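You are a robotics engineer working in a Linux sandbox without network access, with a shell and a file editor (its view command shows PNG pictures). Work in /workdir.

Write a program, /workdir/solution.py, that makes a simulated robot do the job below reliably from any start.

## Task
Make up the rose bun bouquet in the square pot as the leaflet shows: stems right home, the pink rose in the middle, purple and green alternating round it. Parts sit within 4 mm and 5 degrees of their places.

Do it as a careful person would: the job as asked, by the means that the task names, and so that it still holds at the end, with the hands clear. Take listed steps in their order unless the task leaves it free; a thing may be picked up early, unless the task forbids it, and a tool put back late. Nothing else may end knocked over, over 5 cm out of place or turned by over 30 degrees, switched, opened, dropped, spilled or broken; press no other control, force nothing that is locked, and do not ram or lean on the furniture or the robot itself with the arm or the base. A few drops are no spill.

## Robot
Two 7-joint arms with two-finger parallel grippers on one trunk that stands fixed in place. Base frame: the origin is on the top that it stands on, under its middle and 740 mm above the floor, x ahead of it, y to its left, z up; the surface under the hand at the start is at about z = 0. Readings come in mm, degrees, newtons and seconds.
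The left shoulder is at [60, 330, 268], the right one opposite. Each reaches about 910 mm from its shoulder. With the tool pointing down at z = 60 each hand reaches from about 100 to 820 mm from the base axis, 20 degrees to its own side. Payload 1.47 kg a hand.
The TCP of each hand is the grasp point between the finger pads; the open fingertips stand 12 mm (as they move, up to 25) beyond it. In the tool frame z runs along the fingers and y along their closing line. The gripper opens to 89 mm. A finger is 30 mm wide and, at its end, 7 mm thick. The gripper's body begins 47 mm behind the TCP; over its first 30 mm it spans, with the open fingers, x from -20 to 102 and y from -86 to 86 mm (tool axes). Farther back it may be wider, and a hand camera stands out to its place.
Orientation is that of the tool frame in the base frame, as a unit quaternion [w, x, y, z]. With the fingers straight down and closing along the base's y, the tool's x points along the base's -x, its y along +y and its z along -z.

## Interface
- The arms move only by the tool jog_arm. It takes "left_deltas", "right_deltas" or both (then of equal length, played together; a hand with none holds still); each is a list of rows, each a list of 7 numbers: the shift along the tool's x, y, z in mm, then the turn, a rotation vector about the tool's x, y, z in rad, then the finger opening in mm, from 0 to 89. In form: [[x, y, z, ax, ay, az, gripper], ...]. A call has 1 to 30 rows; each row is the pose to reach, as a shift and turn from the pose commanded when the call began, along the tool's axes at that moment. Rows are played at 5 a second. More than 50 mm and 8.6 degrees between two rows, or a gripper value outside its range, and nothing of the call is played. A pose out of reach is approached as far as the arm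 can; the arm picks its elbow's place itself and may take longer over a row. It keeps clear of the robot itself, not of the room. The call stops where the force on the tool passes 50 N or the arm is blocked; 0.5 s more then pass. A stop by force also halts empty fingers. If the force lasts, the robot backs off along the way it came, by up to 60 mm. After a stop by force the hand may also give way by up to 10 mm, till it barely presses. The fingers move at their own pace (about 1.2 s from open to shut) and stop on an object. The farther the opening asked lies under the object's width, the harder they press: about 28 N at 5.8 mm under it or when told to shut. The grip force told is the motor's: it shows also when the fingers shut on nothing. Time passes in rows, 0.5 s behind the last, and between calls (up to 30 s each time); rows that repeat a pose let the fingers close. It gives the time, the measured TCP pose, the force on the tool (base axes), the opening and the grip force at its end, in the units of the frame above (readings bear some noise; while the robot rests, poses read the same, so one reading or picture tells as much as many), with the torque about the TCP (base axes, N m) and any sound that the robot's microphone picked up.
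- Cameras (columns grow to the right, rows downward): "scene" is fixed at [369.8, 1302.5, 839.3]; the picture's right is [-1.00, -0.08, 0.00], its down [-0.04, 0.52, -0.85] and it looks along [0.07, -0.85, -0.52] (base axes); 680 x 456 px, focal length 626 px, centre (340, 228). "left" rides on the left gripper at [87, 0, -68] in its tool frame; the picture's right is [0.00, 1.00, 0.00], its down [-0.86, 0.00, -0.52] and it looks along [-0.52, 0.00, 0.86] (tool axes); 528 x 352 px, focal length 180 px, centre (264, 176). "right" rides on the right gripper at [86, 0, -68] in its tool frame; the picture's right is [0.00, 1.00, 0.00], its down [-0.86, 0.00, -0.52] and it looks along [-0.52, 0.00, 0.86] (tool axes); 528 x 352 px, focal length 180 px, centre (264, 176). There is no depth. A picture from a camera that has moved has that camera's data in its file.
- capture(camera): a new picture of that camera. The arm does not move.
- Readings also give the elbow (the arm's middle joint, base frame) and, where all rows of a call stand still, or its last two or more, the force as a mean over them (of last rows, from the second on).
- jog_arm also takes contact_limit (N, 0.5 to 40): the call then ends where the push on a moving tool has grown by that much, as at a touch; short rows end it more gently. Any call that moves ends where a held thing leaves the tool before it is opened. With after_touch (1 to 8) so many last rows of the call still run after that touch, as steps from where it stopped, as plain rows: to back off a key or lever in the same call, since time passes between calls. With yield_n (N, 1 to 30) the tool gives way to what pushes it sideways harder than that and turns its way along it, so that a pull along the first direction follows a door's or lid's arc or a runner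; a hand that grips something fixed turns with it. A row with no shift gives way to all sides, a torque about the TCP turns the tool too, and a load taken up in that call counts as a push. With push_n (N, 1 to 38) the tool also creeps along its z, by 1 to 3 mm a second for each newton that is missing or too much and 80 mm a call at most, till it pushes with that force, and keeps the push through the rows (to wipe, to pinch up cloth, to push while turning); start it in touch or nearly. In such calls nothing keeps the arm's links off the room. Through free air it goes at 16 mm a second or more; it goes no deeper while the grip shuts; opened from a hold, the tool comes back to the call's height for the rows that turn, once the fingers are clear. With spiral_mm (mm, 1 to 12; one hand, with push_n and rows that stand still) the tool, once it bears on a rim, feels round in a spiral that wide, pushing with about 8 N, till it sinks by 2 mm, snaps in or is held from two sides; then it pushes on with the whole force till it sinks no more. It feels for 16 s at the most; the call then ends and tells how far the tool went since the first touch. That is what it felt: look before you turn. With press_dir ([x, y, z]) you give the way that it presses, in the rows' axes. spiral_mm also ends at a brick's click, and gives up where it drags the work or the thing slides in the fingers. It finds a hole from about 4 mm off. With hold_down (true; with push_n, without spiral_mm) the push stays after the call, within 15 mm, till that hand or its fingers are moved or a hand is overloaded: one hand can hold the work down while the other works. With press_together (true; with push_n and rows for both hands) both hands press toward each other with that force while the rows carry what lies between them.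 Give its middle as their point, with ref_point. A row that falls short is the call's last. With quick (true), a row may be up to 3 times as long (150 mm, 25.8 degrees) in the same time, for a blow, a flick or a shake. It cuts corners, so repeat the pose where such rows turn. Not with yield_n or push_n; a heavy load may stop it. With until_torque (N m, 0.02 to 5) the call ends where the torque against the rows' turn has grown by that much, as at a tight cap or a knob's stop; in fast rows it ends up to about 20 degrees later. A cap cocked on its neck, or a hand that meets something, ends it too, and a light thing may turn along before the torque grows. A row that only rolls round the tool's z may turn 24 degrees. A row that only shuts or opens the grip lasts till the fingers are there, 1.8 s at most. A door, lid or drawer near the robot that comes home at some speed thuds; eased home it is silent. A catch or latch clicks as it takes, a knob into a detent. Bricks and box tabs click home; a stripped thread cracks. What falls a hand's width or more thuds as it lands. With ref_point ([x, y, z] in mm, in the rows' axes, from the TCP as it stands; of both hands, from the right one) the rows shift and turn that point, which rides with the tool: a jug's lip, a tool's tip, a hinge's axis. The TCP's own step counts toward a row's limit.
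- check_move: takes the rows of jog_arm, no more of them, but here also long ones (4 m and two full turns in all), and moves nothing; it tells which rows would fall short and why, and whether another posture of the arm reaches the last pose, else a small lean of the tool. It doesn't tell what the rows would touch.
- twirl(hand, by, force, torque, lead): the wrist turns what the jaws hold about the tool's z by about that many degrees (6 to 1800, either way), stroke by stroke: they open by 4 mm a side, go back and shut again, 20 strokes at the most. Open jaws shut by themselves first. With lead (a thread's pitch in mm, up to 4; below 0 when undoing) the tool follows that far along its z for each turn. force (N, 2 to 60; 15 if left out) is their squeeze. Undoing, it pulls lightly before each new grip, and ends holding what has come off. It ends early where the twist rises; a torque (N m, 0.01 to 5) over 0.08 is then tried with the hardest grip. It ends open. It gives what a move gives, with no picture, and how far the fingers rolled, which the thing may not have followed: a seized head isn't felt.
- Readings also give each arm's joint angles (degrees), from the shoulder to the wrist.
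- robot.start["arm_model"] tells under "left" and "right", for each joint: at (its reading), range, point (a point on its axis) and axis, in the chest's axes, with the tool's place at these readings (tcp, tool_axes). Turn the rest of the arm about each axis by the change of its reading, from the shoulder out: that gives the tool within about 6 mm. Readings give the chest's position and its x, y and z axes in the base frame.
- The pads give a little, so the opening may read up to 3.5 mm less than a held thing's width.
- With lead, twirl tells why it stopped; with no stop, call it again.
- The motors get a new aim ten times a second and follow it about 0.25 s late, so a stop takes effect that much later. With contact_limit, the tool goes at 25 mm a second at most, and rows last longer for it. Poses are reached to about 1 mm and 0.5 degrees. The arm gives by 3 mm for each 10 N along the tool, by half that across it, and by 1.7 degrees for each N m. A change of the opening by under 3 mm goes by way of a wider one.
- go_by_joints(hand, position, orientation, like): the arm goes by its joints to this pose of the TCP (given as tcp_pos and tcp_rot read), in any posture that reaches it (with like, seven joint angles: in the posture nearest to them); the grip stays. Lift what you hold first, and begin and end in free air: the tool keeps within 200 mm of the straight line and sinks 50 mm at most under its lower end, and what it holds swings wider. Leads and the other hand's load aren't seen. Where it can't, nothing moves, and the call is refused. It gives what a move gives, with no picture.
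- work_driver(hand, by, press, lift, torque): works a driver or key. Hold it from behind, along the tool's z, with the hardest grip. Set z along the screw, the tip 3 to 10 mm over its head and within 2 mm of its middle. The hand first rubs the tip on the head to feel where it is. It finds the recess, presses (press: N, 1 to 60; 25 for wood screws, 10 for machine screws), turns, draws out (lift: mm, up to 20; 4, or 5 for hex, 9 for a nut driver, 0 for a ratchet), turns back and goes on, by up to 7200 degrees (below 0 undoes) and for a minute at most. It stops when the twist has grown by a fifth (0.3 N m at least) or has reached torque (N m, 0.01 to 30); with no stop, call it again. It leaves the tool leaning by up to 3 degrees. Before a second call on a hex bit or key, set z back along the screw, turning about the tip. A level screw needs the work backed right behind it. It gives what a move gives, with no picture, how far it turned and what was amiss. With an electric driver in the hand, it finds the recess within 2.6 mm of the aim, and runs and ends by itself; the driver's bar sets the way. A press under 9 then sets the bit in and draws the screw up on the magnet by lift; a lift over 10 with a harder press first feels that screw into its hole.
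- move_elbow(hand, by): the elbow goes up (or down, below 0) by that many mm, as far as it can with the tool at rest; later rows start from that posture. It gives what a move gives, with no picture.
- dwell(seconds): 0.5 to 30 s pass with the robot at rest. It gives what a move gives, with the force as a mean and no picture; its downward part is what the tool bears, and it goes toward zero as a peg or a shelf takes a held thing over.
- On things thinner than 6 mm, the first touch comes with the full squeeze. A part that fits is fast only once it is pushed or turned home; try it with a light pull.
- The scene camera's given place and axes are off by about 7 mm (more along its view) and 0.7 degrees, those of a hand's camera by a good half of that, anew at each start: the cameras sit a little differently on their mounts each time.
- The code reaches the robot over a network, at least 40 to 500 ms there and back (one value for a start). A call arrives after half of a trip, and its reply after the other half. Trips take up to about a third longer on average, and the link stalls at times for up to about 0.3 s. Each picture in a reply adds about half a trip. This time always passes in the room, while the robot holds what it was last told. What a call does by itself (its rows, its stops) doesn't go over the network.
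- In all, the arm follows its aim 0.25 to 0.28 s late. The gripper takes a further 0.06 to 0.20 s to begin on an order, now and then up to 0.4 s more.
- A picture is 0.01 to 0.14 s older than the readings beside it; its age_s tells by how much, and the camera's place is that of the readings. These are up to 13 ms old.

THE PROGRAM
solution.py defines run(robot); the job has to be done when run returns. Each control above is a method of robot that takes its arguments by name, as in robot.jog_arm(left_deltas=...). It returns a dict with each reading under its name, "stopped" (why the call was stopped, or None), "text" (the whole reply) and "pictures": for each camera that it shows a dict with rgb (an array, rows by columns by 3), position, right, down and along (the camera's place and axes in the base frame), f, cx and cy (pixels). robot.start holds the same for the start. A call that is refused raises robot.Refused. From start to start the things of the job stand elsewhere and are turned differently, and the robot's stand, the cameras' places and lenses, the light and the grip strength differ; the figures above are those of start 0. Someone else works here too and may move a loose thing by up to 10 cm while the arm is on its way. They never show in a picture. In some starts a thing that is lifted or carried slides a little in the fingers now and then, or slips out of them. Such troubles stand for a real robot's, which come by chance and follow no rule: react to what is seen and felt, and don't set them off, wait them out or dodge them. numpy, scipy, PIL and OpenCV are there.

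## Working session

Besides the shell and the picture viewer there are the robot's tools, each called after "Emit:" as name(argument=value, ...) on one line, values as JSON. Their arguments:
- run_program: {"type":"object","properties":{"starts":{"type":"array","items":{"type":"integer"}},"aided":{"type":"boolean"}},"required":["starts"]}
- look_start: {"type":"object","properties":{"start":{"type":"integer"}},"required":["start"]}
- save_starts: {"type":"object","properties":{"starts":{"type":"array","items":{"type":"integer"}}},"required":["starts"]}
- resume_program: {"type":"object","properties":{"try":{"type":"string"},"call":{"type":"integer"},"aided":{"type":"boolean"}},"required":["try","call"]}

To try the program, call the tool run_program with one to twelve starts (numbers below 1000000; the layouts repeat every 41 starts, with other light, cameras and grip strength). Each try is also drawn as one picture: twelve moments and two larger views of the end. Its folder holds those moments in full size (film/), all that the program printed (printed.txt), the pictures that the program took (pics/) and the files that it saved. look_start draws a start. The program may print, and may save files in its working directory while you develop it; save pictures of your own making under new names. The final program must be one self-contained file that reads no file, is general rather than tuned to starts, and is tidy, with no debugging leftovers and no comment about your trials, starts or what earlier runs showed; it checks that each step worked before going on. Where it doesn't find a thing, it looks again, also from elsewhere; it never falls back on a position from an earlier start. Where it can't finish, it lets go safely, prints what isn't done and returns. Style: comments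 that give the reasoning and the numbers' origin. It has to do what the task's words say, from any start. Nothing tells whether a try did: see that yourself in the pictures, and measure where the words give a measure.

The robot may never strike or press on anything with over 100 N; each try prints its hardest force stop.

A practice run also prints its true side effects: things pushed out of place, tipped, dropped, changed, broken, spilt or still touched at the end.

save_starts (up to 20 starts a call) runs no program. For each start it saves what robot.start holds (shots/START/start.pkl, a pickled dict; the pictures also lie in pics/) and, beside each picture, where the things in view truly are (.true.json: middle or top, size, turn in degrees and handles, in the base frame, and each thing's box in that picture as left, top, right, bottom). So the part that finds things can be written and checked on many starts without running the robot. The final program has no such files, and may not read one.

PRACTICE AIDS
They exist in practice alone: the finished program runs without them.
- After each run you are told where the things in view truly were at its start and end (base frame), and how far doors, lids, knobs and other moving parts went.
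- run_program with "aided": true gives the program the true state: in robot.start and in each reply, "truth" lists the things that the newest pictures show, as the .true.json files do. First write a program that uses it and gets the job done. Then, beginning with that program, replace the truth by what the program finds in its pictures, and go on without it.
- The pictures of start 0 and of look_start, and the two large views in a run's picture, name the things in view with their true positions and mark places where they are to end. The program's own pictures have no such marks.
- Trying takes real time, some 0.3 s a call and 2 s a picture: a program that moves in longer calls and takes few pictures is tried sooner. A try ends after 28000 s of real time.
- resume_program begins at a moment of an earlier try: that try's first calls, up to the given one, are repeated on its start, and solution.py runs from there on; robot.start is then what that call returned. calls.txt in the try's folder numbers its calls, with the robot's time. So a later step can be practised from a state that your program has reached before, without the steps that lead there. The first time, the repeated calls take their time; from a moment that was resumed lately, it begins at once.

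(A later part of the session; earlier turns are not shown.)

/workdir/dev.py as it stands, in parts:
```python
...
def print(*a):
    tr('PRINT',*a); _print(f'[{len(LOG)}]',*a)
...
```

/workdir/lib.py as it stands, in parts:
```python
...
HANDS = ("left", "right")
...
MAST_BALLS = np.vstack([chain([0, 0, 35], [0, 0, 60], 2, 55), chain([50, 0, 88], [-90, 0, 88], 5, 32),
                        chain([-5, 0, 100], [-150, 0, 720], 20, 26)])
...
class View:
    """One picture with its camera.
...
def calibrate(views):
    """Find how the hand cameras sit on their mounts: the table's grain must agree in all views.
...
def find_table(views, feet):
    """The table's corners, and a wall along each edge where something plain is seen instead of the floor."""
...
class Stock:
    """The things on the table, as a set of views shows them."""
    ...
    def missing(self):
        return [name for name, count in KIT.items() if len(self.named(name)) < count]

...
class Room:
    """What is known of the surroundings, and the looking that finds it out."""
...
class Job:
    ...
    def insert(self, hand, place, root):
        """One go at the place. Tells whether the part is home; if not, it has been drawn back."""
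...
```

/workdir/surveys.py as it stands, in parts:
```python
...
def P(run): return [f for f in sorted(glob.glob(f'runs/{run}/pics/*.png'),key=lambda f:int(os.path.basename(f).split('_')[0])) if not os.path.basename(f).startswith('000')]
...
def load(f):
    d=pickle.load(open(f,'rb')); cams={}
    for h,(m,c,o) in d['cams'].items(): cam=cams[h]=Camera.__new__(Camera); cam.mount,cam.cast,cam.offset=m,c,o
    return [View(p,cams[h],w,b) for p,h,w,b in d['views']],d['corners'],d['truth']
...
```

Emit:
run_program(starts=[4,5,6,7,8,9,10,11,12,13,14,15], aided=true)

```text
start 4: the program ran to its end; ended at 990 s after 483 calls; force stops 0; side effects: none; picture: runs/017_start4/film.png
truly, at the start (base frame, mm): square gift pot middle [405.0, 235.0, 44.0], turned 151.0 degrees; stem holder middle [570.0, 430.0, 82.0], turned -15.0 degrees; pink steamed rose middle [338.0, -74.0, 29.0], turned -128.0 degrees; cupped stem middle [844.0, 197.0, 15.0], turned 39.0 degrees; purple steamed rose middle [175.0, -5.0, 21.0], turned 89.0 degrees; cupped stem middle [660.0, 135.0, 15.0], turned 125.0 degrees; green steamed rose middle [195.0, -132.0, 25.0], turned -122.0 degrees; cupped stem middle [662.0, 66.0, 15.0], turned 30.0 degrees; purple steamed rose middle [421.0, -43.0, 29.0], turned 12.0 degrees; cupped stem middle [489.0, 95.0, 66.0], turned -134.0 degrees; green steamed rose middle [329.0, -162.0, 29.0], turned 82.0 degrees; leaflet middle [425.0, -313.0, 133.0], turned -132.0 degrees; bun board middle [338.0, -74.0, 4.0], turned -128.0 degrees; stem rack middle [578.0, 185.0, 20.0], turned -134.0 degrees
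truly, at the end (base frame, mm): square gift pot middle [405.0, 235.0, 44.0], turned 151.0 degrees; stem holder middle [404.0, 235.0, 128.0], turned -30.0 degrees; pink steamed rose middle [338.0, -74.0, 29.0], turned -128.0 degrees; cupped stem middle [416.0, 194.0, 114.0], turned 115.0 degrees; purple steamed rose middle [175.0, -5.0, 21.0], turned 89.0 degrees; cupped stem middle [394.0, 275.0, 114.0], turned -8.0 degrees; green steamed rose middle [195.0, -132.0, 25.0], turned -122.0 degrees; cupped stem middle [746.0, -28.0, 58.0], turned 97.0 degrees; purple steamed rose middle [421.0, -43.0, 29.0], turned 12.0 degrees; cupped stem middle [364.0, 225.0, 114.0], turned -165.0 degrees; green steamed rose middle [329.0, -162.0, 29.0], turned 82.0 degrees; stem rack middle [578.0, 185.0, 20.0], turned -134.0 degrees
[184] Setback: the stem does not go into its place.
[276] Setback: the stem has slipped.
[277] Setback: the left hand has lost its load.
[368] Setback: the stem has slipped.
[369] Setback: the left hand has lost its load.
[457] Setback: there is no room to lay the stem down.
[458] Setback: there is no room to lay the stem down.
[459] Setback: there is no room to lay the stem down.
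[460] Setback: there is no room to lay the stem down.
[461] Setback: there is no room to lay the stem down.
[462] Setback: there is no room to lay the stem down.
[463] Setback: there is no room to lay the stem down.
[464] Setback: there is no room to lay the stem down.
[465] Setback: there is no room to lay the stem down.
[466] Setback: there is no room to lay the stem down.
[467] Setback: there is no room to lay the stem down.
[468] Setback: there is no room to lay the stem down.
[469] Setback: there is no room to lay the stem down.
[470] Setback: there is no room to lay the stem down.
[471] Setback: there is no room to lay the stem down.
[472] Setback: there is no room to lay the stem down.
[473] Setback: there is no room to lay the stem down.
[474] Setback: there is no room to lay the stem down.
[475] Setback: there is no room to lay the stem down.
[476] Setback: there is no room to lay the stem down.
[483] Not done: 1 x stem, 2 x green rose, 2 x purple rose, 1 x pink rose.
cpu 175

start 5: the program ran to its end; ended at 756 s after 440 calls; force stops 0; side effects: none; picture: runs/017_start5/film.png
truly, at the start (base frame, mm): square gift pot middle [418.0, -30.0, 44.0], turned -74.0 degrees; stem holder middle [214.0, -104.0, 82.0], turned -17.0 degrees; pink steamed rose middle [634.0, 79.0, 29.0], turned 9.0 degrees; cupped stem middle [58.0, 229.0, 15.0], turned -57.0 degrees; purple steamed rose middle [573.0, -71.0, 21.0], turned -102.0 degrees; cupped stem middle [220.0, 277.0, 15.0], turned 98.0 degrees; green steamed rose middle [750.0, -123.0, 21.0], turned 105.0 degrees; cupped stem middle [328.0, 137.0, 66.0], turned -2.0 degrees; purple steamed rose middle [553.0, 113.0, 29.0], turned 149.0 degrees; cupped stem middle [448.0,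 230.0, 15.0], turned -84.0 degrees; green steamed rose middle [701.0, 137.0, 29.0], turned -141.0 degrees; stem rack middle [284.0, 139.0, 20.0], turned -2.0 degrees; bun board middle [634.0, 79.0, 4.0], turned 9.0 degrees; leaflet middle [727.0, 341.0, 133.0], turned -1.0 degrees
truly, at the end (base frame, mm): square gift pot middle [418.0, -30.0, 44.0], turned -74.0 degrees; stem holder middle [418.0, -31.0, 128.0], turned -73.0 degrees; pink steamed rose middle [418.0, -31.0, 217.0], turned 7.0 degrees; cupped stem middle [381.0, -10.0, 114.0], turned 140.0 degrees; purple steamed rose middle [357.0, 2.0, 173.0], turned -53.0 degrees; cupped stem middle [397.0, -68.0, 114.0], turned -157.0 degrees; green steamed rose middle [450.0, 30.0, 173.0], turned 135.0 degrees; cupped stem middle [438.0, 6.0, 114.0], turned 150.0 degrees; purple steamed rose middle [478.0, -63.0, 173.0], turned 89.0 degrees; cupped stem middle [455.0, -51.0, 114.0], turned -160.0 degrees; green steamed rose middle [384.0, -91.0, 173.0], turned 115.0 degrees; stem rack middle [284.0, 139.0, 20.0], turned -2.0 degrees
[77] Setback: the left arm was stopped: stopped (left hand): the arm was blocked; the commanded pose is now the measured one.
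[440] The bouquet is made up.
cpu 120

start 6: the program ran to its end; ended at 1123 s after 559 calls; force stops 0; side effects: none; picture: runs/017_start6/film.png
truly, at the start (base frame, mm): square gift pot middle [419.0, 253.0, 44.0], turned 49.0 degrees; stem holder middle [547.0, 443.0, 82.0], turned -30.0 degrees; pink steamed rose middle [334.0, 4.0, 29.0], turned -164.0 degrees; cupped stem middle [883.0, 207.0, 15.0], turned 159.0 degrees; purple steamed rose middle [369.0, 114.0, 26.0], turned -126.0 degrees; cupped stem middle [773.0, 268.0, 15.0], turned 123.0 degrees; green steamed rose middle [249.0, 28.0, 29.0], turned -94.0 degrees; cupped stem middle [703.0, 51.0, 15.0], turned 175.0 degrees; purple steamed rose middle [419.0, -21.0, 29.0], turned -24.0 degrees; cupped stem middle [573.0, 181.0, 15.0], turned 45.0 degrees; green steamed rose middle [275.0, -62.0, 29.0], turned 46.0 degrees; leaflet middle [510.0, -181.0, 133.0], turned -135.0 degrees; bun board middle [334.0, 4.0, 4.0], turned -164.0 degrees
truly, at the end (base frame, mm): square gift pot middle [419.0, 253.0, 44.0], turned 49.0 degrees; stem holder middle [419.0, 252.0, 128.0], turned -41.0 degrees; pink steamed rose middle [418.0, 253.0, 217.0], turned -129.0 degrees; cupped stem middle [417.0, 294.0, 114.0], turned 82.0 degrees; purple steamed rose middle [423.0, 184.0, 173.0], turned -110.0 degrees; cupped stem middle [421.0, 210.0, 114.0], turned -151.0 degrees; green steamed rose middle [488.0, 256.0, 173.0], turned -43.0 degrees; cupped stem middle [461.0, 255.0, 114.0], turned -59.0 degrees; purple steamed rose middle [416.0, 321.0, 173.0], turned 32.0 degrees; cupped stem middle [377.0, 249.0, 114.0], turned 44.0 degrees; green steamed rose middle [350.0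, 247.0, 173.0], turned 68.0 degrees; leaflet middle [510.0, -181.0, 133.0], turned -135.0 degrees; bun board middle [334.0, 4.0, 4.0], turned -164.0 degrees
[125] Setback: the left arm was stopped: stopped (left hand): the held thing left the tool; the commanded pose is now the measured one.
[126] Setback: the left hand has lost its load.
[391] Setback: the purple rose has slipped.
[392] Setback: the left hand has lost its load.
[559] The bouquet is made up.
cpu 132

start 7: the program ran to its end; ended at 840 s after 487 calls; force stops 0; side effects: none; picture: runs/017_start7/film.png
truly, at the start (base frame, mm): square gift pot middle [280.0, 323.0, 44.0], turned -80.0 degrees; stem holder middle [163.0, 634.0, 82.0], turned -44.0 degrees; pink steamed rose middle [283.0, 120.0, 29.0], turned -80.0 degrees; cupped stem middle [486.0, 698.0, 15.0], turned -171.0 degrees; purple steamed rose middle [183.0, 144.0, 26.0], turned 37.0 degrees; cupped stem middle [502.0, 501.0, 15.0], turned 128.0 degrees; green steamed rose middle [250.0, 38.0, 29.0], turned -10.0 degrees; cupped stem middle [391.0, 556.0, 35.0], turned 30.0 degrees; purple steamed rose middle [317.0, 202.0, 29.0], turned 60.0 degrees; cupped stem middle [390.0, 398.0, 15.0], turned 165.0 degrees; green steamed rose middle [374.0, 69.0, 29.0], turned 111.0 degrees; leaflet middle [555.0, 43.0, 133.0], turned -99.0 degrees; bun board middle [283.0, 120.0, 4.0], turned -80.0 degrees; stem rack middle [330.0, 577.0, 20.0], turned -88.0 degrees; ball of twine middle [568.0, -250.0, 35.0], turned -90.0 degrees
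truly, at the end (base frame, mm): square gift pot middle [280.0, 323.0, 44.0], turned -80.0 degrees; stem holder middle [279.0, 324.0, 128.0], turned -80.0 degrees; pink steamed rose middle [279.0, 322.0, 217.0], turned -29.0 degrees; cupped stem middle [313.0, 299.0, 114.0], turned 170.0 degrees; purple steamed rose middle [320.0, 379.0, 173.0], turned 142.0 degrees; cupped stem middle [254.0, 289.0, 114.0], turned -164.0 degrees; green steamed rose middle [222.0, 362.0, 173.0], turned 43.0 degrees; cupped stem middle [244.0, 348.0, 114.0], turned 160.0 degrees; purple steamed rose middle [240.0, 267.0, 173.0], turned 46.0 degrees; cupped stem middle [303.0, 358.0, 114.0], turned 166.0 degrees; green steamed rose middle [335.0, 284.0, 173.0], turned 130.0 degrees; bun board middle [283.0, 120.0, 4.0], turned -80.0 degrees
[199] Setback: the stem has shifted.
[204] Setback: the stem is not where it was.
[404] Setback: the right hand cannot get a look at the purple rose.
[487] The bouquet is made up.
cpu 140

start 8: the program ran to its end; ended at 911 s after 530 calls; force stops 0; side effects: none; picture: runs/017_start8/film.png
truly, at the start (base frame, mm): square gift pot middle [377.0, 209.0, 44.0], turned -143.0 degrees; stem holder middle [470.0, 373.0, 82.0], turned -169.0 degrees; pink steamed rose middle [293.0, -48.0, 29.0], turned -118.0 degrees; cupped stem middle [793.0, 244.0, 15.0], turned 116.0 degrees; purple steamed rose middle [236.0, 170.0, 21.0], turned 177.0 degrees; cupped stem middle [649.0, 261.0, 66.0], turned -135.0 degrees; green steamed rose middle [216.0, -92.0, 29.0], turned -48.0 degrees; cupped stem middle [614.0, 113.0, 15.0], turned 4.0 degrees; purple steamed rose middle [370.0, -4.0, 29.0], turned 22.0 degrees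; cupped stem middle [467.0, 109.0, 15.0], turned 148.0 degrees; green steamed rose middle [299.0, -136.0, 29.0], turned 92.0 degrees; leaflet middle [489.0, -214.0, 133.0], turned -138.0 degrees; bun board middle [293.0, -48.0, 4.0], turned -118.0 degrees; stem rack middle [619.0, 229.0, 20.0], turned -135.0 degrees
truly, at the end (base frame, mm): square gift pot middle [377.0, 209.0, 44.0], turned -143.0 degrees; stem holder middle [376.0, 210.0, 128.0], turned 127.0 degrees; pink steamed rose middle [375.0, 208.0, 217.0], turned -111.0 degrees; cupped stem middle [370.0, 168.0, 114.0], turned -66.0 degrees; purple steamed rose middle [367.0, 142.0, 173.0], turned 132.0 degrees; cupped stem middle [335.0, 216.0, 114.0], turned 70.0 degrees; green steamed rose middle [444.0, 199.0, 173.0], turned 4.0 degrees; cupped stem middle [382.0, 251.0, 114.0], turned 34.0 degrees; purple steamed rose middle [386.0, 278.0, 173.0], turned 39.0 degrees; cupped stem middle [418.0, 203.0, 114.0], turned -107.0 degrees; green steamed rose middle [308.0, 219.0, 173.0], turned -90.0 degrees; bun board middle [293.0, -48.0, 4.0], turned -118.0 degrees
[192] Setback: the stem has shifted.
[197] Setback: the stem is not where it was.
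[290] Setback: the left arm was stopped: stopped (left hand): the held thing left the tool; the commanded pose is now the measured one.
[291] Setback: the left hand has lost its load.
[530] The bouquet is made up.
cpu 134

start 9: the program did not end by itself; ended at 77 s after 46 calls; force stops 0; side effects: none; picture: runs/017_start9/film.png
truly, at the start (base frame, mm): square gift pot middle [384.0, 242.0, 44.0], turned -43.0 degrees; stem holder middle [297.0, 73.0, 82.0], turned -154.0 degrees; pink steamed rose middle [584.0, 423.0, 29.0], turned 56.0 degrees; cupped stem middle [-32.0, 194.0, 15.0], turned -167.0 degrees; purple steamed rose middle [621.0, 332.0, 29.0], turned 149.0 degrees; cupped stem middle [138.0, 172.0, 66.0], turned 44.0 degrees; green steamed rose middle [676.0, 454.0, 29.0], turned -107.0 degrees; cupped stem middle [200.0, 233.0, 66.0], turned 44.0 degrees; purple steamed rose middle [484.0, 397.0, 29.0], turned 151.0 degrees; cupped stem middle [304.0, 341.0, 15.0], turned -116.0 degrees; green steamed rose middle [587.0, 511.0, 29.0], turned -94.0 degrees; leaflet middle [403.0, 645.0, 133.0], turned 40.0 degrees; bun board middle [584.0, 423.0, 4.0], turned 56.0 degrees; stem rack middle [168.0, 203.0, 20.0], turned 44.0 degrees
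truly, at the end (base frame, mm): square gift pot middle [384.0, 242.0, 44.0], turned -43.0 degrees; stem holder middle [297.0, 73.0, 82.0], turned -154.0 degrees; pink steamed rose middle [584.0, 423.0, 29.0], turned 56.0 degrees; cupped stem middle [-32.0, 194.0, 15.0], turned -167.0 degrees; purple steamed rose middle [621.0, 332.0, 29.0], turned 149.0 degrees; cupped stem middle [138.0, 172.0, 66.0], turned 44.0 degrees; green steamed rose middle [676.0, 454.0, 29.0], turned -107.0 degrees; cupped stem middle [200.0, 233.0, 66.0], turned 44.0 degrees; purple steamed rose middle [484.0, 397.0, 29.0], turned 151.0 degrees; cupped stem middle [304.0, 341.0, 15.0], turned -116.0 degrees; green steamed rose middle [587.0, 511.0, 29.0], turned -94.0 degrees; stem rack middle [168.0, 203.0, 20.0], turned 44.0 degrees

start 10: the program ran to its end; ended at 898 s after 463 calls; force stops 0; side effects: none; picture: runs/017_start10/film.png
truly, at the start (base frame, mm): square gift pot middle [378.0, 188.0, 44.0], turned 82.0 degrees; stem holder middle [485.0, 413.0, 82.0], turned 138.0 degrees; pink steamed rose middle [268.0, -27.0, 29.0], turned -158.0 degrees; cupped stem middle [815.0, 277.0, 15.0], turned -29.0 degrees; purple steamed rose middle [320.0, 45.0, 29.0], turned -158.0 degrees; cupped stem middle [729.0, 80.0, 15.0], turned -23.0 degrees; green steamed rose middle [135.0, 117.0, 21.0], turned -128.0 degrees; cupped stem middle [638.0, 251.0, 66.0], turned -123.0 degrees; purple steamed rose middle [355.0, -42.0, 29.0], turned -18.0 degrees; cupped stem middle [558.0, 53.0, 15.0], turned -139.0 degrees; green steamed rose middle [214.0, -88.0, 29.0], turned -141.0 degrees; leaflet middle [452.0, -249.0, 133.0], turned -132.0 degrees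; bun board middle [268.0, -27.0, 4.0], turned -158.0 degrees; stem rack middle [662.0, 288.0, 20.0], turned -123.0 degrees
truly, at the end (base frame, mm): square gift pot middle [378.0, 188.0, 44.0], turned 82.0 degrees; stem holder middle [379.0, 188.0, 128.0], turned 82.0 degrees; pink steamed rose middle [380.0, 189.0, 217.0], turned -127.0 degrees; cupped stem middle [346.0, 162.0, 114.0], turned 158.0 degrees; purple steamed rose middle [325.0, 146.0, 173.0], turned 177.0 degrees; cupped stem middle [413.0, 213.0, 114.0], turned -28.0 degrees; green steamed rose middle [422.0, 134.0, 173.0], turned -141.0 degrees; cupped stem middle [354.0, 222.0, 114.0], turned 83.0 degrees; purple steamed rose middle [434.0, 229.0, 173.0], turned 46.0 degrees; cupped stem middle [405.0, 154.0, 114.0], turned 162.0 degrees; green steamed rose middle [339.0, 244.0, 173.0], turned -123.0 degrees; leaflet middle [452.0, -249.0, 133.0], turned -132.0 degrees
[268] Setback: the green rose has shifted.
[279] Setback: the green rose is not where it was.
[463] The bouquet is made up.
cpu 107

start 11: the program did not end by itself; ended at 173 s after 74 calls; force stops 0; side effects: none; picture: runs/017_start11/film.png
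truly, at the start (base frame, mm): square gift pot middle [399.0, 11.0, 44.0], turned 66.0 degrees; stem holder middle [205.0, -81.0, 82.0], turned -7.0 degrees; pink steamed rose middle [672.0, 111.0, 29.0], turned -5.0 degrees; cupped stem middle [105.0, 201.0, 35.0], turned -3.0 degrees; purple steamed rose middle [628.0, -93.0, 21.0], turned 59.0 degrees; cupped stem middle [257.0, 281.0, 15.0], turned -76.0 degrees; green steamed rose middle [769.0, -124.0, 21.0], turned -121.0 degrees; cupped stem middle [328.0, 185.0, 58.0], turned 160.0 degrees; purple steamed rose middle [589.0, 137.0, 29.0], turned -123.0 degrees; cupped stem middle [473.0, 152.0, 15.0], turned -145.0 degrees; green steamed rose middle [747.0, 134.0, 29.0], turned 27.0 degrees; stem rack middle [230.0, 148.0, 20.0], turned 0.0 degrees; leaflet middle [685.0, 377.0, 133.0], turned -2.0 degrees; bun board middle [672.0, 111.0, 4.0], turned -5.0 degrees
truly, at the end (base frame, mm): square gift pot middle [399.0, 11.0, 44.0], turned 66.0 degrees; stem holder middle [205.0, -81.0, 82.0], turned -7.0 degrees; pink steamed rose middle [672.0, 111.0, 29.0], turned -5.0 degrees; cupped stem middle [105.0, 201.0, 35.0], turned -3.0 degrees; purple steamed rose middle [628.0, -93.0, 21.0], turned 59.0 degrees; cupped stem middle [257.0, 281.0, 15.0], turned -76.0 degrees; green steamed rose middle [769.0, -124.0, 21.0], turned -121.0 degrees; cupped stem middle [328.0, 185.0, 58.0], turned 160.0 degrees; purple steamed rose middle [589.0, 137.0, 29.0], turned -123.0 degrees; cupped stem middle [473.0, 152.0, 15.0], turned -145.0 degrees; green steamed rose middle [747.0, 134.0, 29.0], turned 27.0 degrees; stem rack middle [230.0, 148.0, 20.0], turned 0.0 degrees

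start 12: the program ran to its end; ended at 2258 s after 1273 calls; force stops 0; side effects: none; picture: runs/017_start12/film.png
truly, at the start (base frame, mm): square gift pot middle [354.0, 159.0, 44.0], turned 133.0 degrees; stem holder middle [453.0, 383.0, 82.0], turned -83.0 degrees; pink steamed rose middle [245.0, -44.0, 29.0], turned -140.0 degrees; cupped stem middle [803.0, 450.0, 15.0], turned -134.0 degrees; purple steamed rose middle [246.0, 91.0, 25.0], turned 89.0 degrees; cupped stem middle [692.0, 204.0, 66.0], turned -128.0 degrees; green steamed rose middle [126.0, -66.0, 29.0], turned 72.0 degrees; cupped stem middle [700.0, 131.0, 35.0], turned 44.0 degrees; purple steamed rose middle [343.0, -36.0, 29.0], turned -150.0 degrees; cupped stem middle [621.0, 17.0, 15.0], turned -68.0 degrees; green steamed rose middle [247.0, -138.0, 29.0], turned -162.0 degrees; leaflet middle [439.0, -258.0, 133.0], turned -135.0 degrees; bun board middle [245.0, -44.0, 4.0], turned -140.0 degrees
truly, at the end (base frame, mm): square gift pot middle [354.0, 159.0, 44.0], turned 133.0 degrees; stem holder middle [354.0, 158.0, 128.0], turned -137.0 degrees; pink steamed rose middle [245.0, -44.0, 29.0], turned -140.0 degrees; cupped stem middle [945.0, 426.0, 15.0], turned 165.0 degrees; purple steamed rose middle [246.0, 91.0, 25.0], turned 89.0 degrees; cupped stem middle [396.0, 157.0, 114.0], turned -54.0 degrees; green steamed rose middle [126.0, -66.0, 29.0], turned 72.0 degrees; cupped stem middle [312.0, 159.0, 114.0], turned -94.0 degrees; purple steamed rose middle [343.0, -36.0, 29.0], turned -150.0 degrees; cupped stem middle [355.0, 200.0, 114.0], turned -52.0 degrees; green steamed rose middle [247.0, -138.0, 29.0], turned -162.0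 degrees; leaflet middle [439.0, -258.0, 133.0], turned -135.0 degrees; bun board middle [245.0, -44.0, 4.0], turned -140.0 degrees
[117] Setback: the left hand fell short (stopped in row 8 (left hand): the held thing left the tool; the commanded pose is now the measured one).
[118] Setback: the left hand has lost its load.
[177] Setback: the left arm was stopped: stopped (left hand): the held thing left the tool; the commanded pose is now the measured one.
[178] Setback: the left hand has lost its load.
[307] Setback: there is no way to get a stem into its place.
[353] Setback: there is no way to get a stem into its place.
[405] Setback: there is no way to get a stem into its place.
[453] Setback: there is no way to get a stem into its place.
[502] Setback: there is no way to get a stem into its place.
[543] Setback: there is no way to get a stem into its place.
[593] Setback: there is no way to get a stem into its place.
[630] Setback: there is no way to get a stem into its place.
[675] Setback: there is no way to get a stem into its place.
[768] Setback: there is no way to get a stem into its place.
[807] Setback: there is no way to get a stem into its place.
[851] Setback: there is no way to get a stem into its place.
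[909] Setback: there is no way to get a stem into its place.
[947] Setback: there is no way to get a stem into its place.
[997] Setback: there is no way to get a stem into its place.
[1039] Setback: there is no way to get a stem into its place.
[1084] Setback: there is no way to get a stem into its place.
[1135] Setback: there is no way to get a stem into its place.
[1179] Setback: there is no way to get a stem into its place.
[1229] Setback: there is no way to get a stem into its place.
[1269] Setback: there is no way to get a stem into its place.
[1273] Not done: 1 x stem, 2 x green rose, 2 x purple rose, 1 x pink rose.
cpu 398

start 13: the program ran to its end; ended at 685 s after 424 calls; force stops 0; side effects: none; picture: runs/017_start13/film.png
truly, at the start (base frame, mm): square gift pot middle [395.0, 376.0, 44.0], turned 35.0 degrees; stem holder middle [528.0, 466.0, 82.0], turned 48.0 degrees; pink steamed rose middle [394.0, 34.0, 29.0], turned -130.0 degrees; cupped stem middle [841.0, 186.0, 15.0], turned 139.0 degrees; purple steamed rose middle [331.0, 119.0, 24.0], turned -15.0 degrees; cupped stem middle [714.0, 366.0, 66.0], turned -135.0 degrees; green steamed rose middle [71.0, 151.0, 21.0], turned 20.0 degrees; cupped stem middle [645.0, 152.0, 15.0], turned -8.0 degrees; purple steamed rose middle [478.0, 71.0, 29.0], turned 20.0 degrees; cupped stem middle [530.0, 185.0, 15.0], turned -163.0 degrees; green steamed rose middle [383.0, -54.0, 29.0], turned 80.0 degrees; leaflet middle [508.0, -163.0, 133.0], turned -133.0 degrees; bun board middle [394.0, 34.0, 4.0], turned -130.0 degrees; stem rack middle [684.0, 334.0, 20.0], turned -135.0 degrees
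truly, at the end (base frame, mm): square gift pot middle [395.0, 376.0, 44.0], turned 35.0 degrees; stem holder middle [396.0, 375.0, 128.0], turned 35.0 degrees; pink steamed rose middle [395.0, 376.0, 217.0], turned -86.0 degrees; cupped stem middle [403.0, 417.0, 114.0], turned -48.0 degrees; purple steamed rose middle [409.0, 443.0, 173.0], turned 43.0 degrees; cupped stem middle [437.0, 369.0, 114.0], turned 146.0 degrees; green steamed rose middle [464.0, 364.0, 173.0], turned -123.0 degrees; cupped stem middle [354.0, 382.0, 114.0], turned -93.0 degrees; purple steamed rose middle [384.0, 308.0, 173.0], turned 26.0 degrees; cupped stem middle [389.0, 334.0, 114.0], turned 82.0 degrees; green steamed rose middle [327.0, 385.0, 173.0], turned 17.0 degrees; leaflet middle [508.0, -163.0, 133.0], turned -133.0 degrees; ball of twine middle [260.0, -402.0, 35.0], turned -135.0 degrees
[424] The bouquet is made up.
cpu 96

start 14: the program ran to its end; ended at 620 s after 374 calls; force stops 0; side effects: none; picture: runs/017_start14/film.png
truly, at the start (base frame, mm): square gift pot middle [400.0, 181.0, 44.0], turned 133.0 degrees; stem holder middle [468.0, 360.0, 82.0], turned 127.0 degrees; pink steamed rose middle [253.0, -73.0, 29.0], turned -152.0 degrees; cupped stem middle [757.0, 241.0, 15.0], turned 166.0 degrees; purple steamed rose middle [297.0, 4.0, 29.0], turned -152.0 degrees; cupped stem middle [651.0, 236.0, 66.0], turned -135.0 degrees; green steamed rose middle [165.0, -68.0, 29.0], turned -82.0 degrees; cupped stem middle [644.0, 159.0, 35.0], turned 45.0 degrees; purple steamed rose middle [334.0, -59.0, 29.0], turned 112.0 degrees; cupped stem middle [529.0, 117.0, 66.0], turned -135.0 degrees; green steamed rose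 middle [210.0, -150.0, 29.0], turned 58.0 degrees; stem rack middle [621.0, 205.0, 20.0], turned -135.0 degrees; leaflet middle [561.0, -203.0, 133.0], turned -137.0 degrees; bun board middle [253.0, -73.0, 4.0], turned -152.0 degrees
truly, at the end (base frame, mm): square gift pot middle [400.0, 181.0, 44.0], turned 133.0 degrees; stem holder middle [400.0, 181.0, 128.0], turned 133.0 degrees; pink steamed rose middle [399.0, 181.0, 217.0], turned -109.0 degrees; cupped stem middle [401.0, 223.0, 114.0], turned 28.0 degrees; purple steamed rose middle [398.0, 112.0, 173.0], turned -156.0 degrees; cupped stem middle [442.0, 179.0, 114.0], turned 170.0 degrees; green steamed rose middle [468.0, 178.0, 173.0], turned -25.0 degrees; cupped stem middle [399.0, 139.0, 114.0], turned -22.0 degrees; purple steamed rose middle [402.0, 250.0, 173.0], turned -153.0 degrees; cupped stem middle [358.0, 183.0, 114.0], turned -134.0 degrees; green steamed rose middle [332.0, 184.0, 173.0], turned 89.0 degrees; leaflet middle [561.0, -203.0, 133.0], turned -137.0 degrees; bun board middle [253.0, -73.0, 4.0], turned -152.0 degrees
[374] The bouquet is made up.
cpu 90

start 15: the program ran to its end; ended at 3361 s after 1512 calls; force stops 0; side effects: none; picture: runs/017_start15/film.png
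truly, at the start (base frame, mm): square gift pot middle [396.0, 127.0, 44.0], turned -1.0 degrees; stem holder middle [289.0, 323.0, 82.0], turned 29.0 degrees; pink steamed rose middle [256.0, -26.0, 29.0], turned -131.0 degrees; cupped stem middle [816.0, 427.0, 15.0], turned -140.0 degrees; purple steamed rose middle [253.0, 86.0, 29.0], turned 140.0 degrees; cupped stem middle [756.0, 351.0, 35.0], turned -35.0 degrees; green steamed rose middle [171.0, -52.0, 29.0], turned -61.0 degrees; cupped stem middle [667.0, 94.0, 15.0], turned 122.0 degrees; purple steamed rose middle [340.0, -1.0, 29.0], turned 9.0 degrees; cupped stem middle [604.0, 209.0, 15.0], turned -37.0 degrees; green steamed rose middle [241.0, -114.0, 29.0], turned 79.0 degrees; leaflet middle [463.0, -273.0, 133.0], turned -137.0 degrees; bun board middle [256.0, -26.0, 4.0], turned -131.0 degrees
truly, at the end (base frame, mm): square gift pot middle [396.0, 127.0, 44.0], turned -1.0 degrees; stem holder middle [397.0, 127.0, 128.0], turned 0.0 degrees; pink steamed rose middle [256.0, -26.0, 29.0], turned -131.0 degrees; cupped stem middle [816.0, 427.0, 15.0], turned -140.0 degrees; purple steamed rose middle [253.0, 86.0, 29.0], turned 140.0 degrees; cupped stem middle [427.0, 98.0, 114.0], turned -78.0 degrees; green steamed rose middle [171.0, -52.0, 29.0], turned -61.0 degrees; cupped stem middle [366.0, 97.0, 114.0], turned -174.0 degrees; purple steamed rose middle [340.0, -1.0, 29.0], turned 9.0 degrees; cupped stem middle [604.0, 209.0, 15.0], turned -37.0 degrees; green steamed rose middle [241.0, -114.0, 29.0], turned 79.0 degrees; bun board middle [256.0, -26.0, 4.0], turned -131.0 degrees
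[160] Setback: there is no way to get a stem into its place.
[207] Setback: there is no way to get a stem into its place.
[290] Setback: there is no way to get a stem into its place.
[353] Setback: there is no way to get a stem into its place.
[405] Setback: there is no way to get a stem into its place.
[456] Setback: there is no way to get a stem into its place.
[507] Setback: there is no way to get a stem into its place.
[559] Setback: there is no way to get a stem into its place.
[602] Setback: there is no way to get a stem into its place.
[645] Setback: there is no way to get a stem into its place.
[700] Setback: there is no way to get a stem into its place.
[779] Setback: there is no way to get a stem into its place.
[829] Setback: there is no way to get a stem into its place.
[869] Setback: there is no way to get a stem into its place.
[911] Setback: there is no way to get a stem into its place.
[962] Setback: there is no way to get a stem into its place.
[1018] Setback: there is no way to get a stem into its place.
[1073] Setback: seen from close by, the left hand cannot take the stem.
[1111] Setback: there is no way to get a stem into its place.
[1155] Setback: there is no way to get a stem into its place.
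[1237] Setback: there is no way to get a stem into its place.
[1327] Setback: there is no way to get a stem into its place.
[1422] Setback: seen from close by, the right hand cannot take the stem.
[1422] Setback: there is no way to get a stem into its place.
[1509] Setback: there is no way to get a stem into its place.
[1512] Not done: 2 x stem, 2 x green rose, 2 x purple rose, 1 x pink rose.
cpu 689
```

```bash
cd /workdir; for s in 9 11; do ls runs/017_start$s; cat runs/017_start$s/printed.txt | tail -5; tail -5 runs/017_start$s/calls.txt | cut -c1-200; ls runs/017_start$s/pics | tail -4; done; free -m; cat /sys/fs/cgroup/memory.max 2>/dev/null; ulimit -a | head -20
```

```text
calls.txt
film
film.png
pics
printed.txt
solution.py
42 72.2 s go_by_joints
43 72.4 s capture
44 74.2 s go_by_joints
45 76.5 s go_by_joints
46 76.7 s capture
053_left.json
053_left.png
057_left.json
057_left.png
calls.txt
film
film.png
pics
printed.txt
solution.py
70 165.6 s capture
71 170.9 s go_by_joints
72 171.0 s capture
73 173.0 s go_by_joints
74 173.1 s capture
088_left.json
088_left.png
091_left.json
091_left.png
               total        used        free      shared  buff/cache   available
Mem:            3984         253        3822          13          66        3731
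Swap:              0           0           0
real-time non-blocking time  (microseconds, -R) unlimited
core file size              (blocks, -c) 0
data seg size               (kbytes, -d) unlimited
scheduling priority                 (-e) 0
file size                   (blocks, -f) unlimited
pending signals                     (-i) 15872
max locked memory           (kbytes, -l) 8192
max memory size             (kbytes, -m) unlimited
open files                          (-n) 20000
pipe size                (512 bytes, -p) 8
POSIX message queues         (bytes, -q) 819200
real-time priority                  (-r) 0
stack size                  (kbytes, -s) 8192
cpu time                   (seconds, -t) unlimited
max user processes                  (-u) 15872
virtual memory              (kbytes, -v) unlimited
file locks                          (-x) unlimited
```

```bash
cd /workdir; cat runs/017_start9/pics/057_left.json; cat > /tmp/m.py <<'E'
import os,sys,json,resource,tracemalloc; os.chdir('/workdir'); sys.path.insert(0,'.')
resource.setrlimit(resource.RLIMIT_AS,(3200<<20,3200<<20))
from surveys import *
run=sys.argv[1]
s=pickle.load(open(f'shots/{run.split("start")[1]}/start.pkl','rb'))
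class R: start=s
room=Room(R()); V=[]
def rss(t): print(t,resource.getrusage(0).ru_maxrss>>10,'MB',round(time.process_time()),flush=True)
for f in P(run):
    j=json.load(open(f[:-4]+'.json')); c='left' if 'left' in f else 'right'
    p=dict(rgb=cv2.imread(f)[...,::-1].copy(),**{k:np.array(j[k]) if isinstance(j[k],list) else j[k] for k in j})
    V.append(View(p,room.hands[HANDS.index(c)].camera,89,MAST_BALLS))
rss('views'); calibrate(V); rss('cal'); corners,walls=find_table(V,room.feet); print(corners); rss('table')
_c=clutter
def clutter(cells): rss(f'clutter {len(cells)}'); return _c(cells)
import surveys; surveys.clutter=clutter
S=Stock(V,corners); rss('stock'); print(S.missing())
E
python3 /tmp/m.py 017_start9 2>&1 | tail -20
```

```text
{"position": [372.6, 168.5, 475.9], "right": [-0.1832, -0.983, -0.0006], "down": [-0.841, 0.1564, 0.5178], "along": [-0.5091, 0.0953, -0.8554], "f": 180.3, "cx": 264.0, "cy": 176.0, "age_s": 0.054}views 276 MB 1
cal 320 MB 8
[[-500.   72.    0.]
 [ 132. -560.    0.]
 [1192.  500.    0.]
 [ 560. 1132.    0.]]
table 320 MB 8
clutter 2943 437 MB 20
stock 494 MB 21
[]
```

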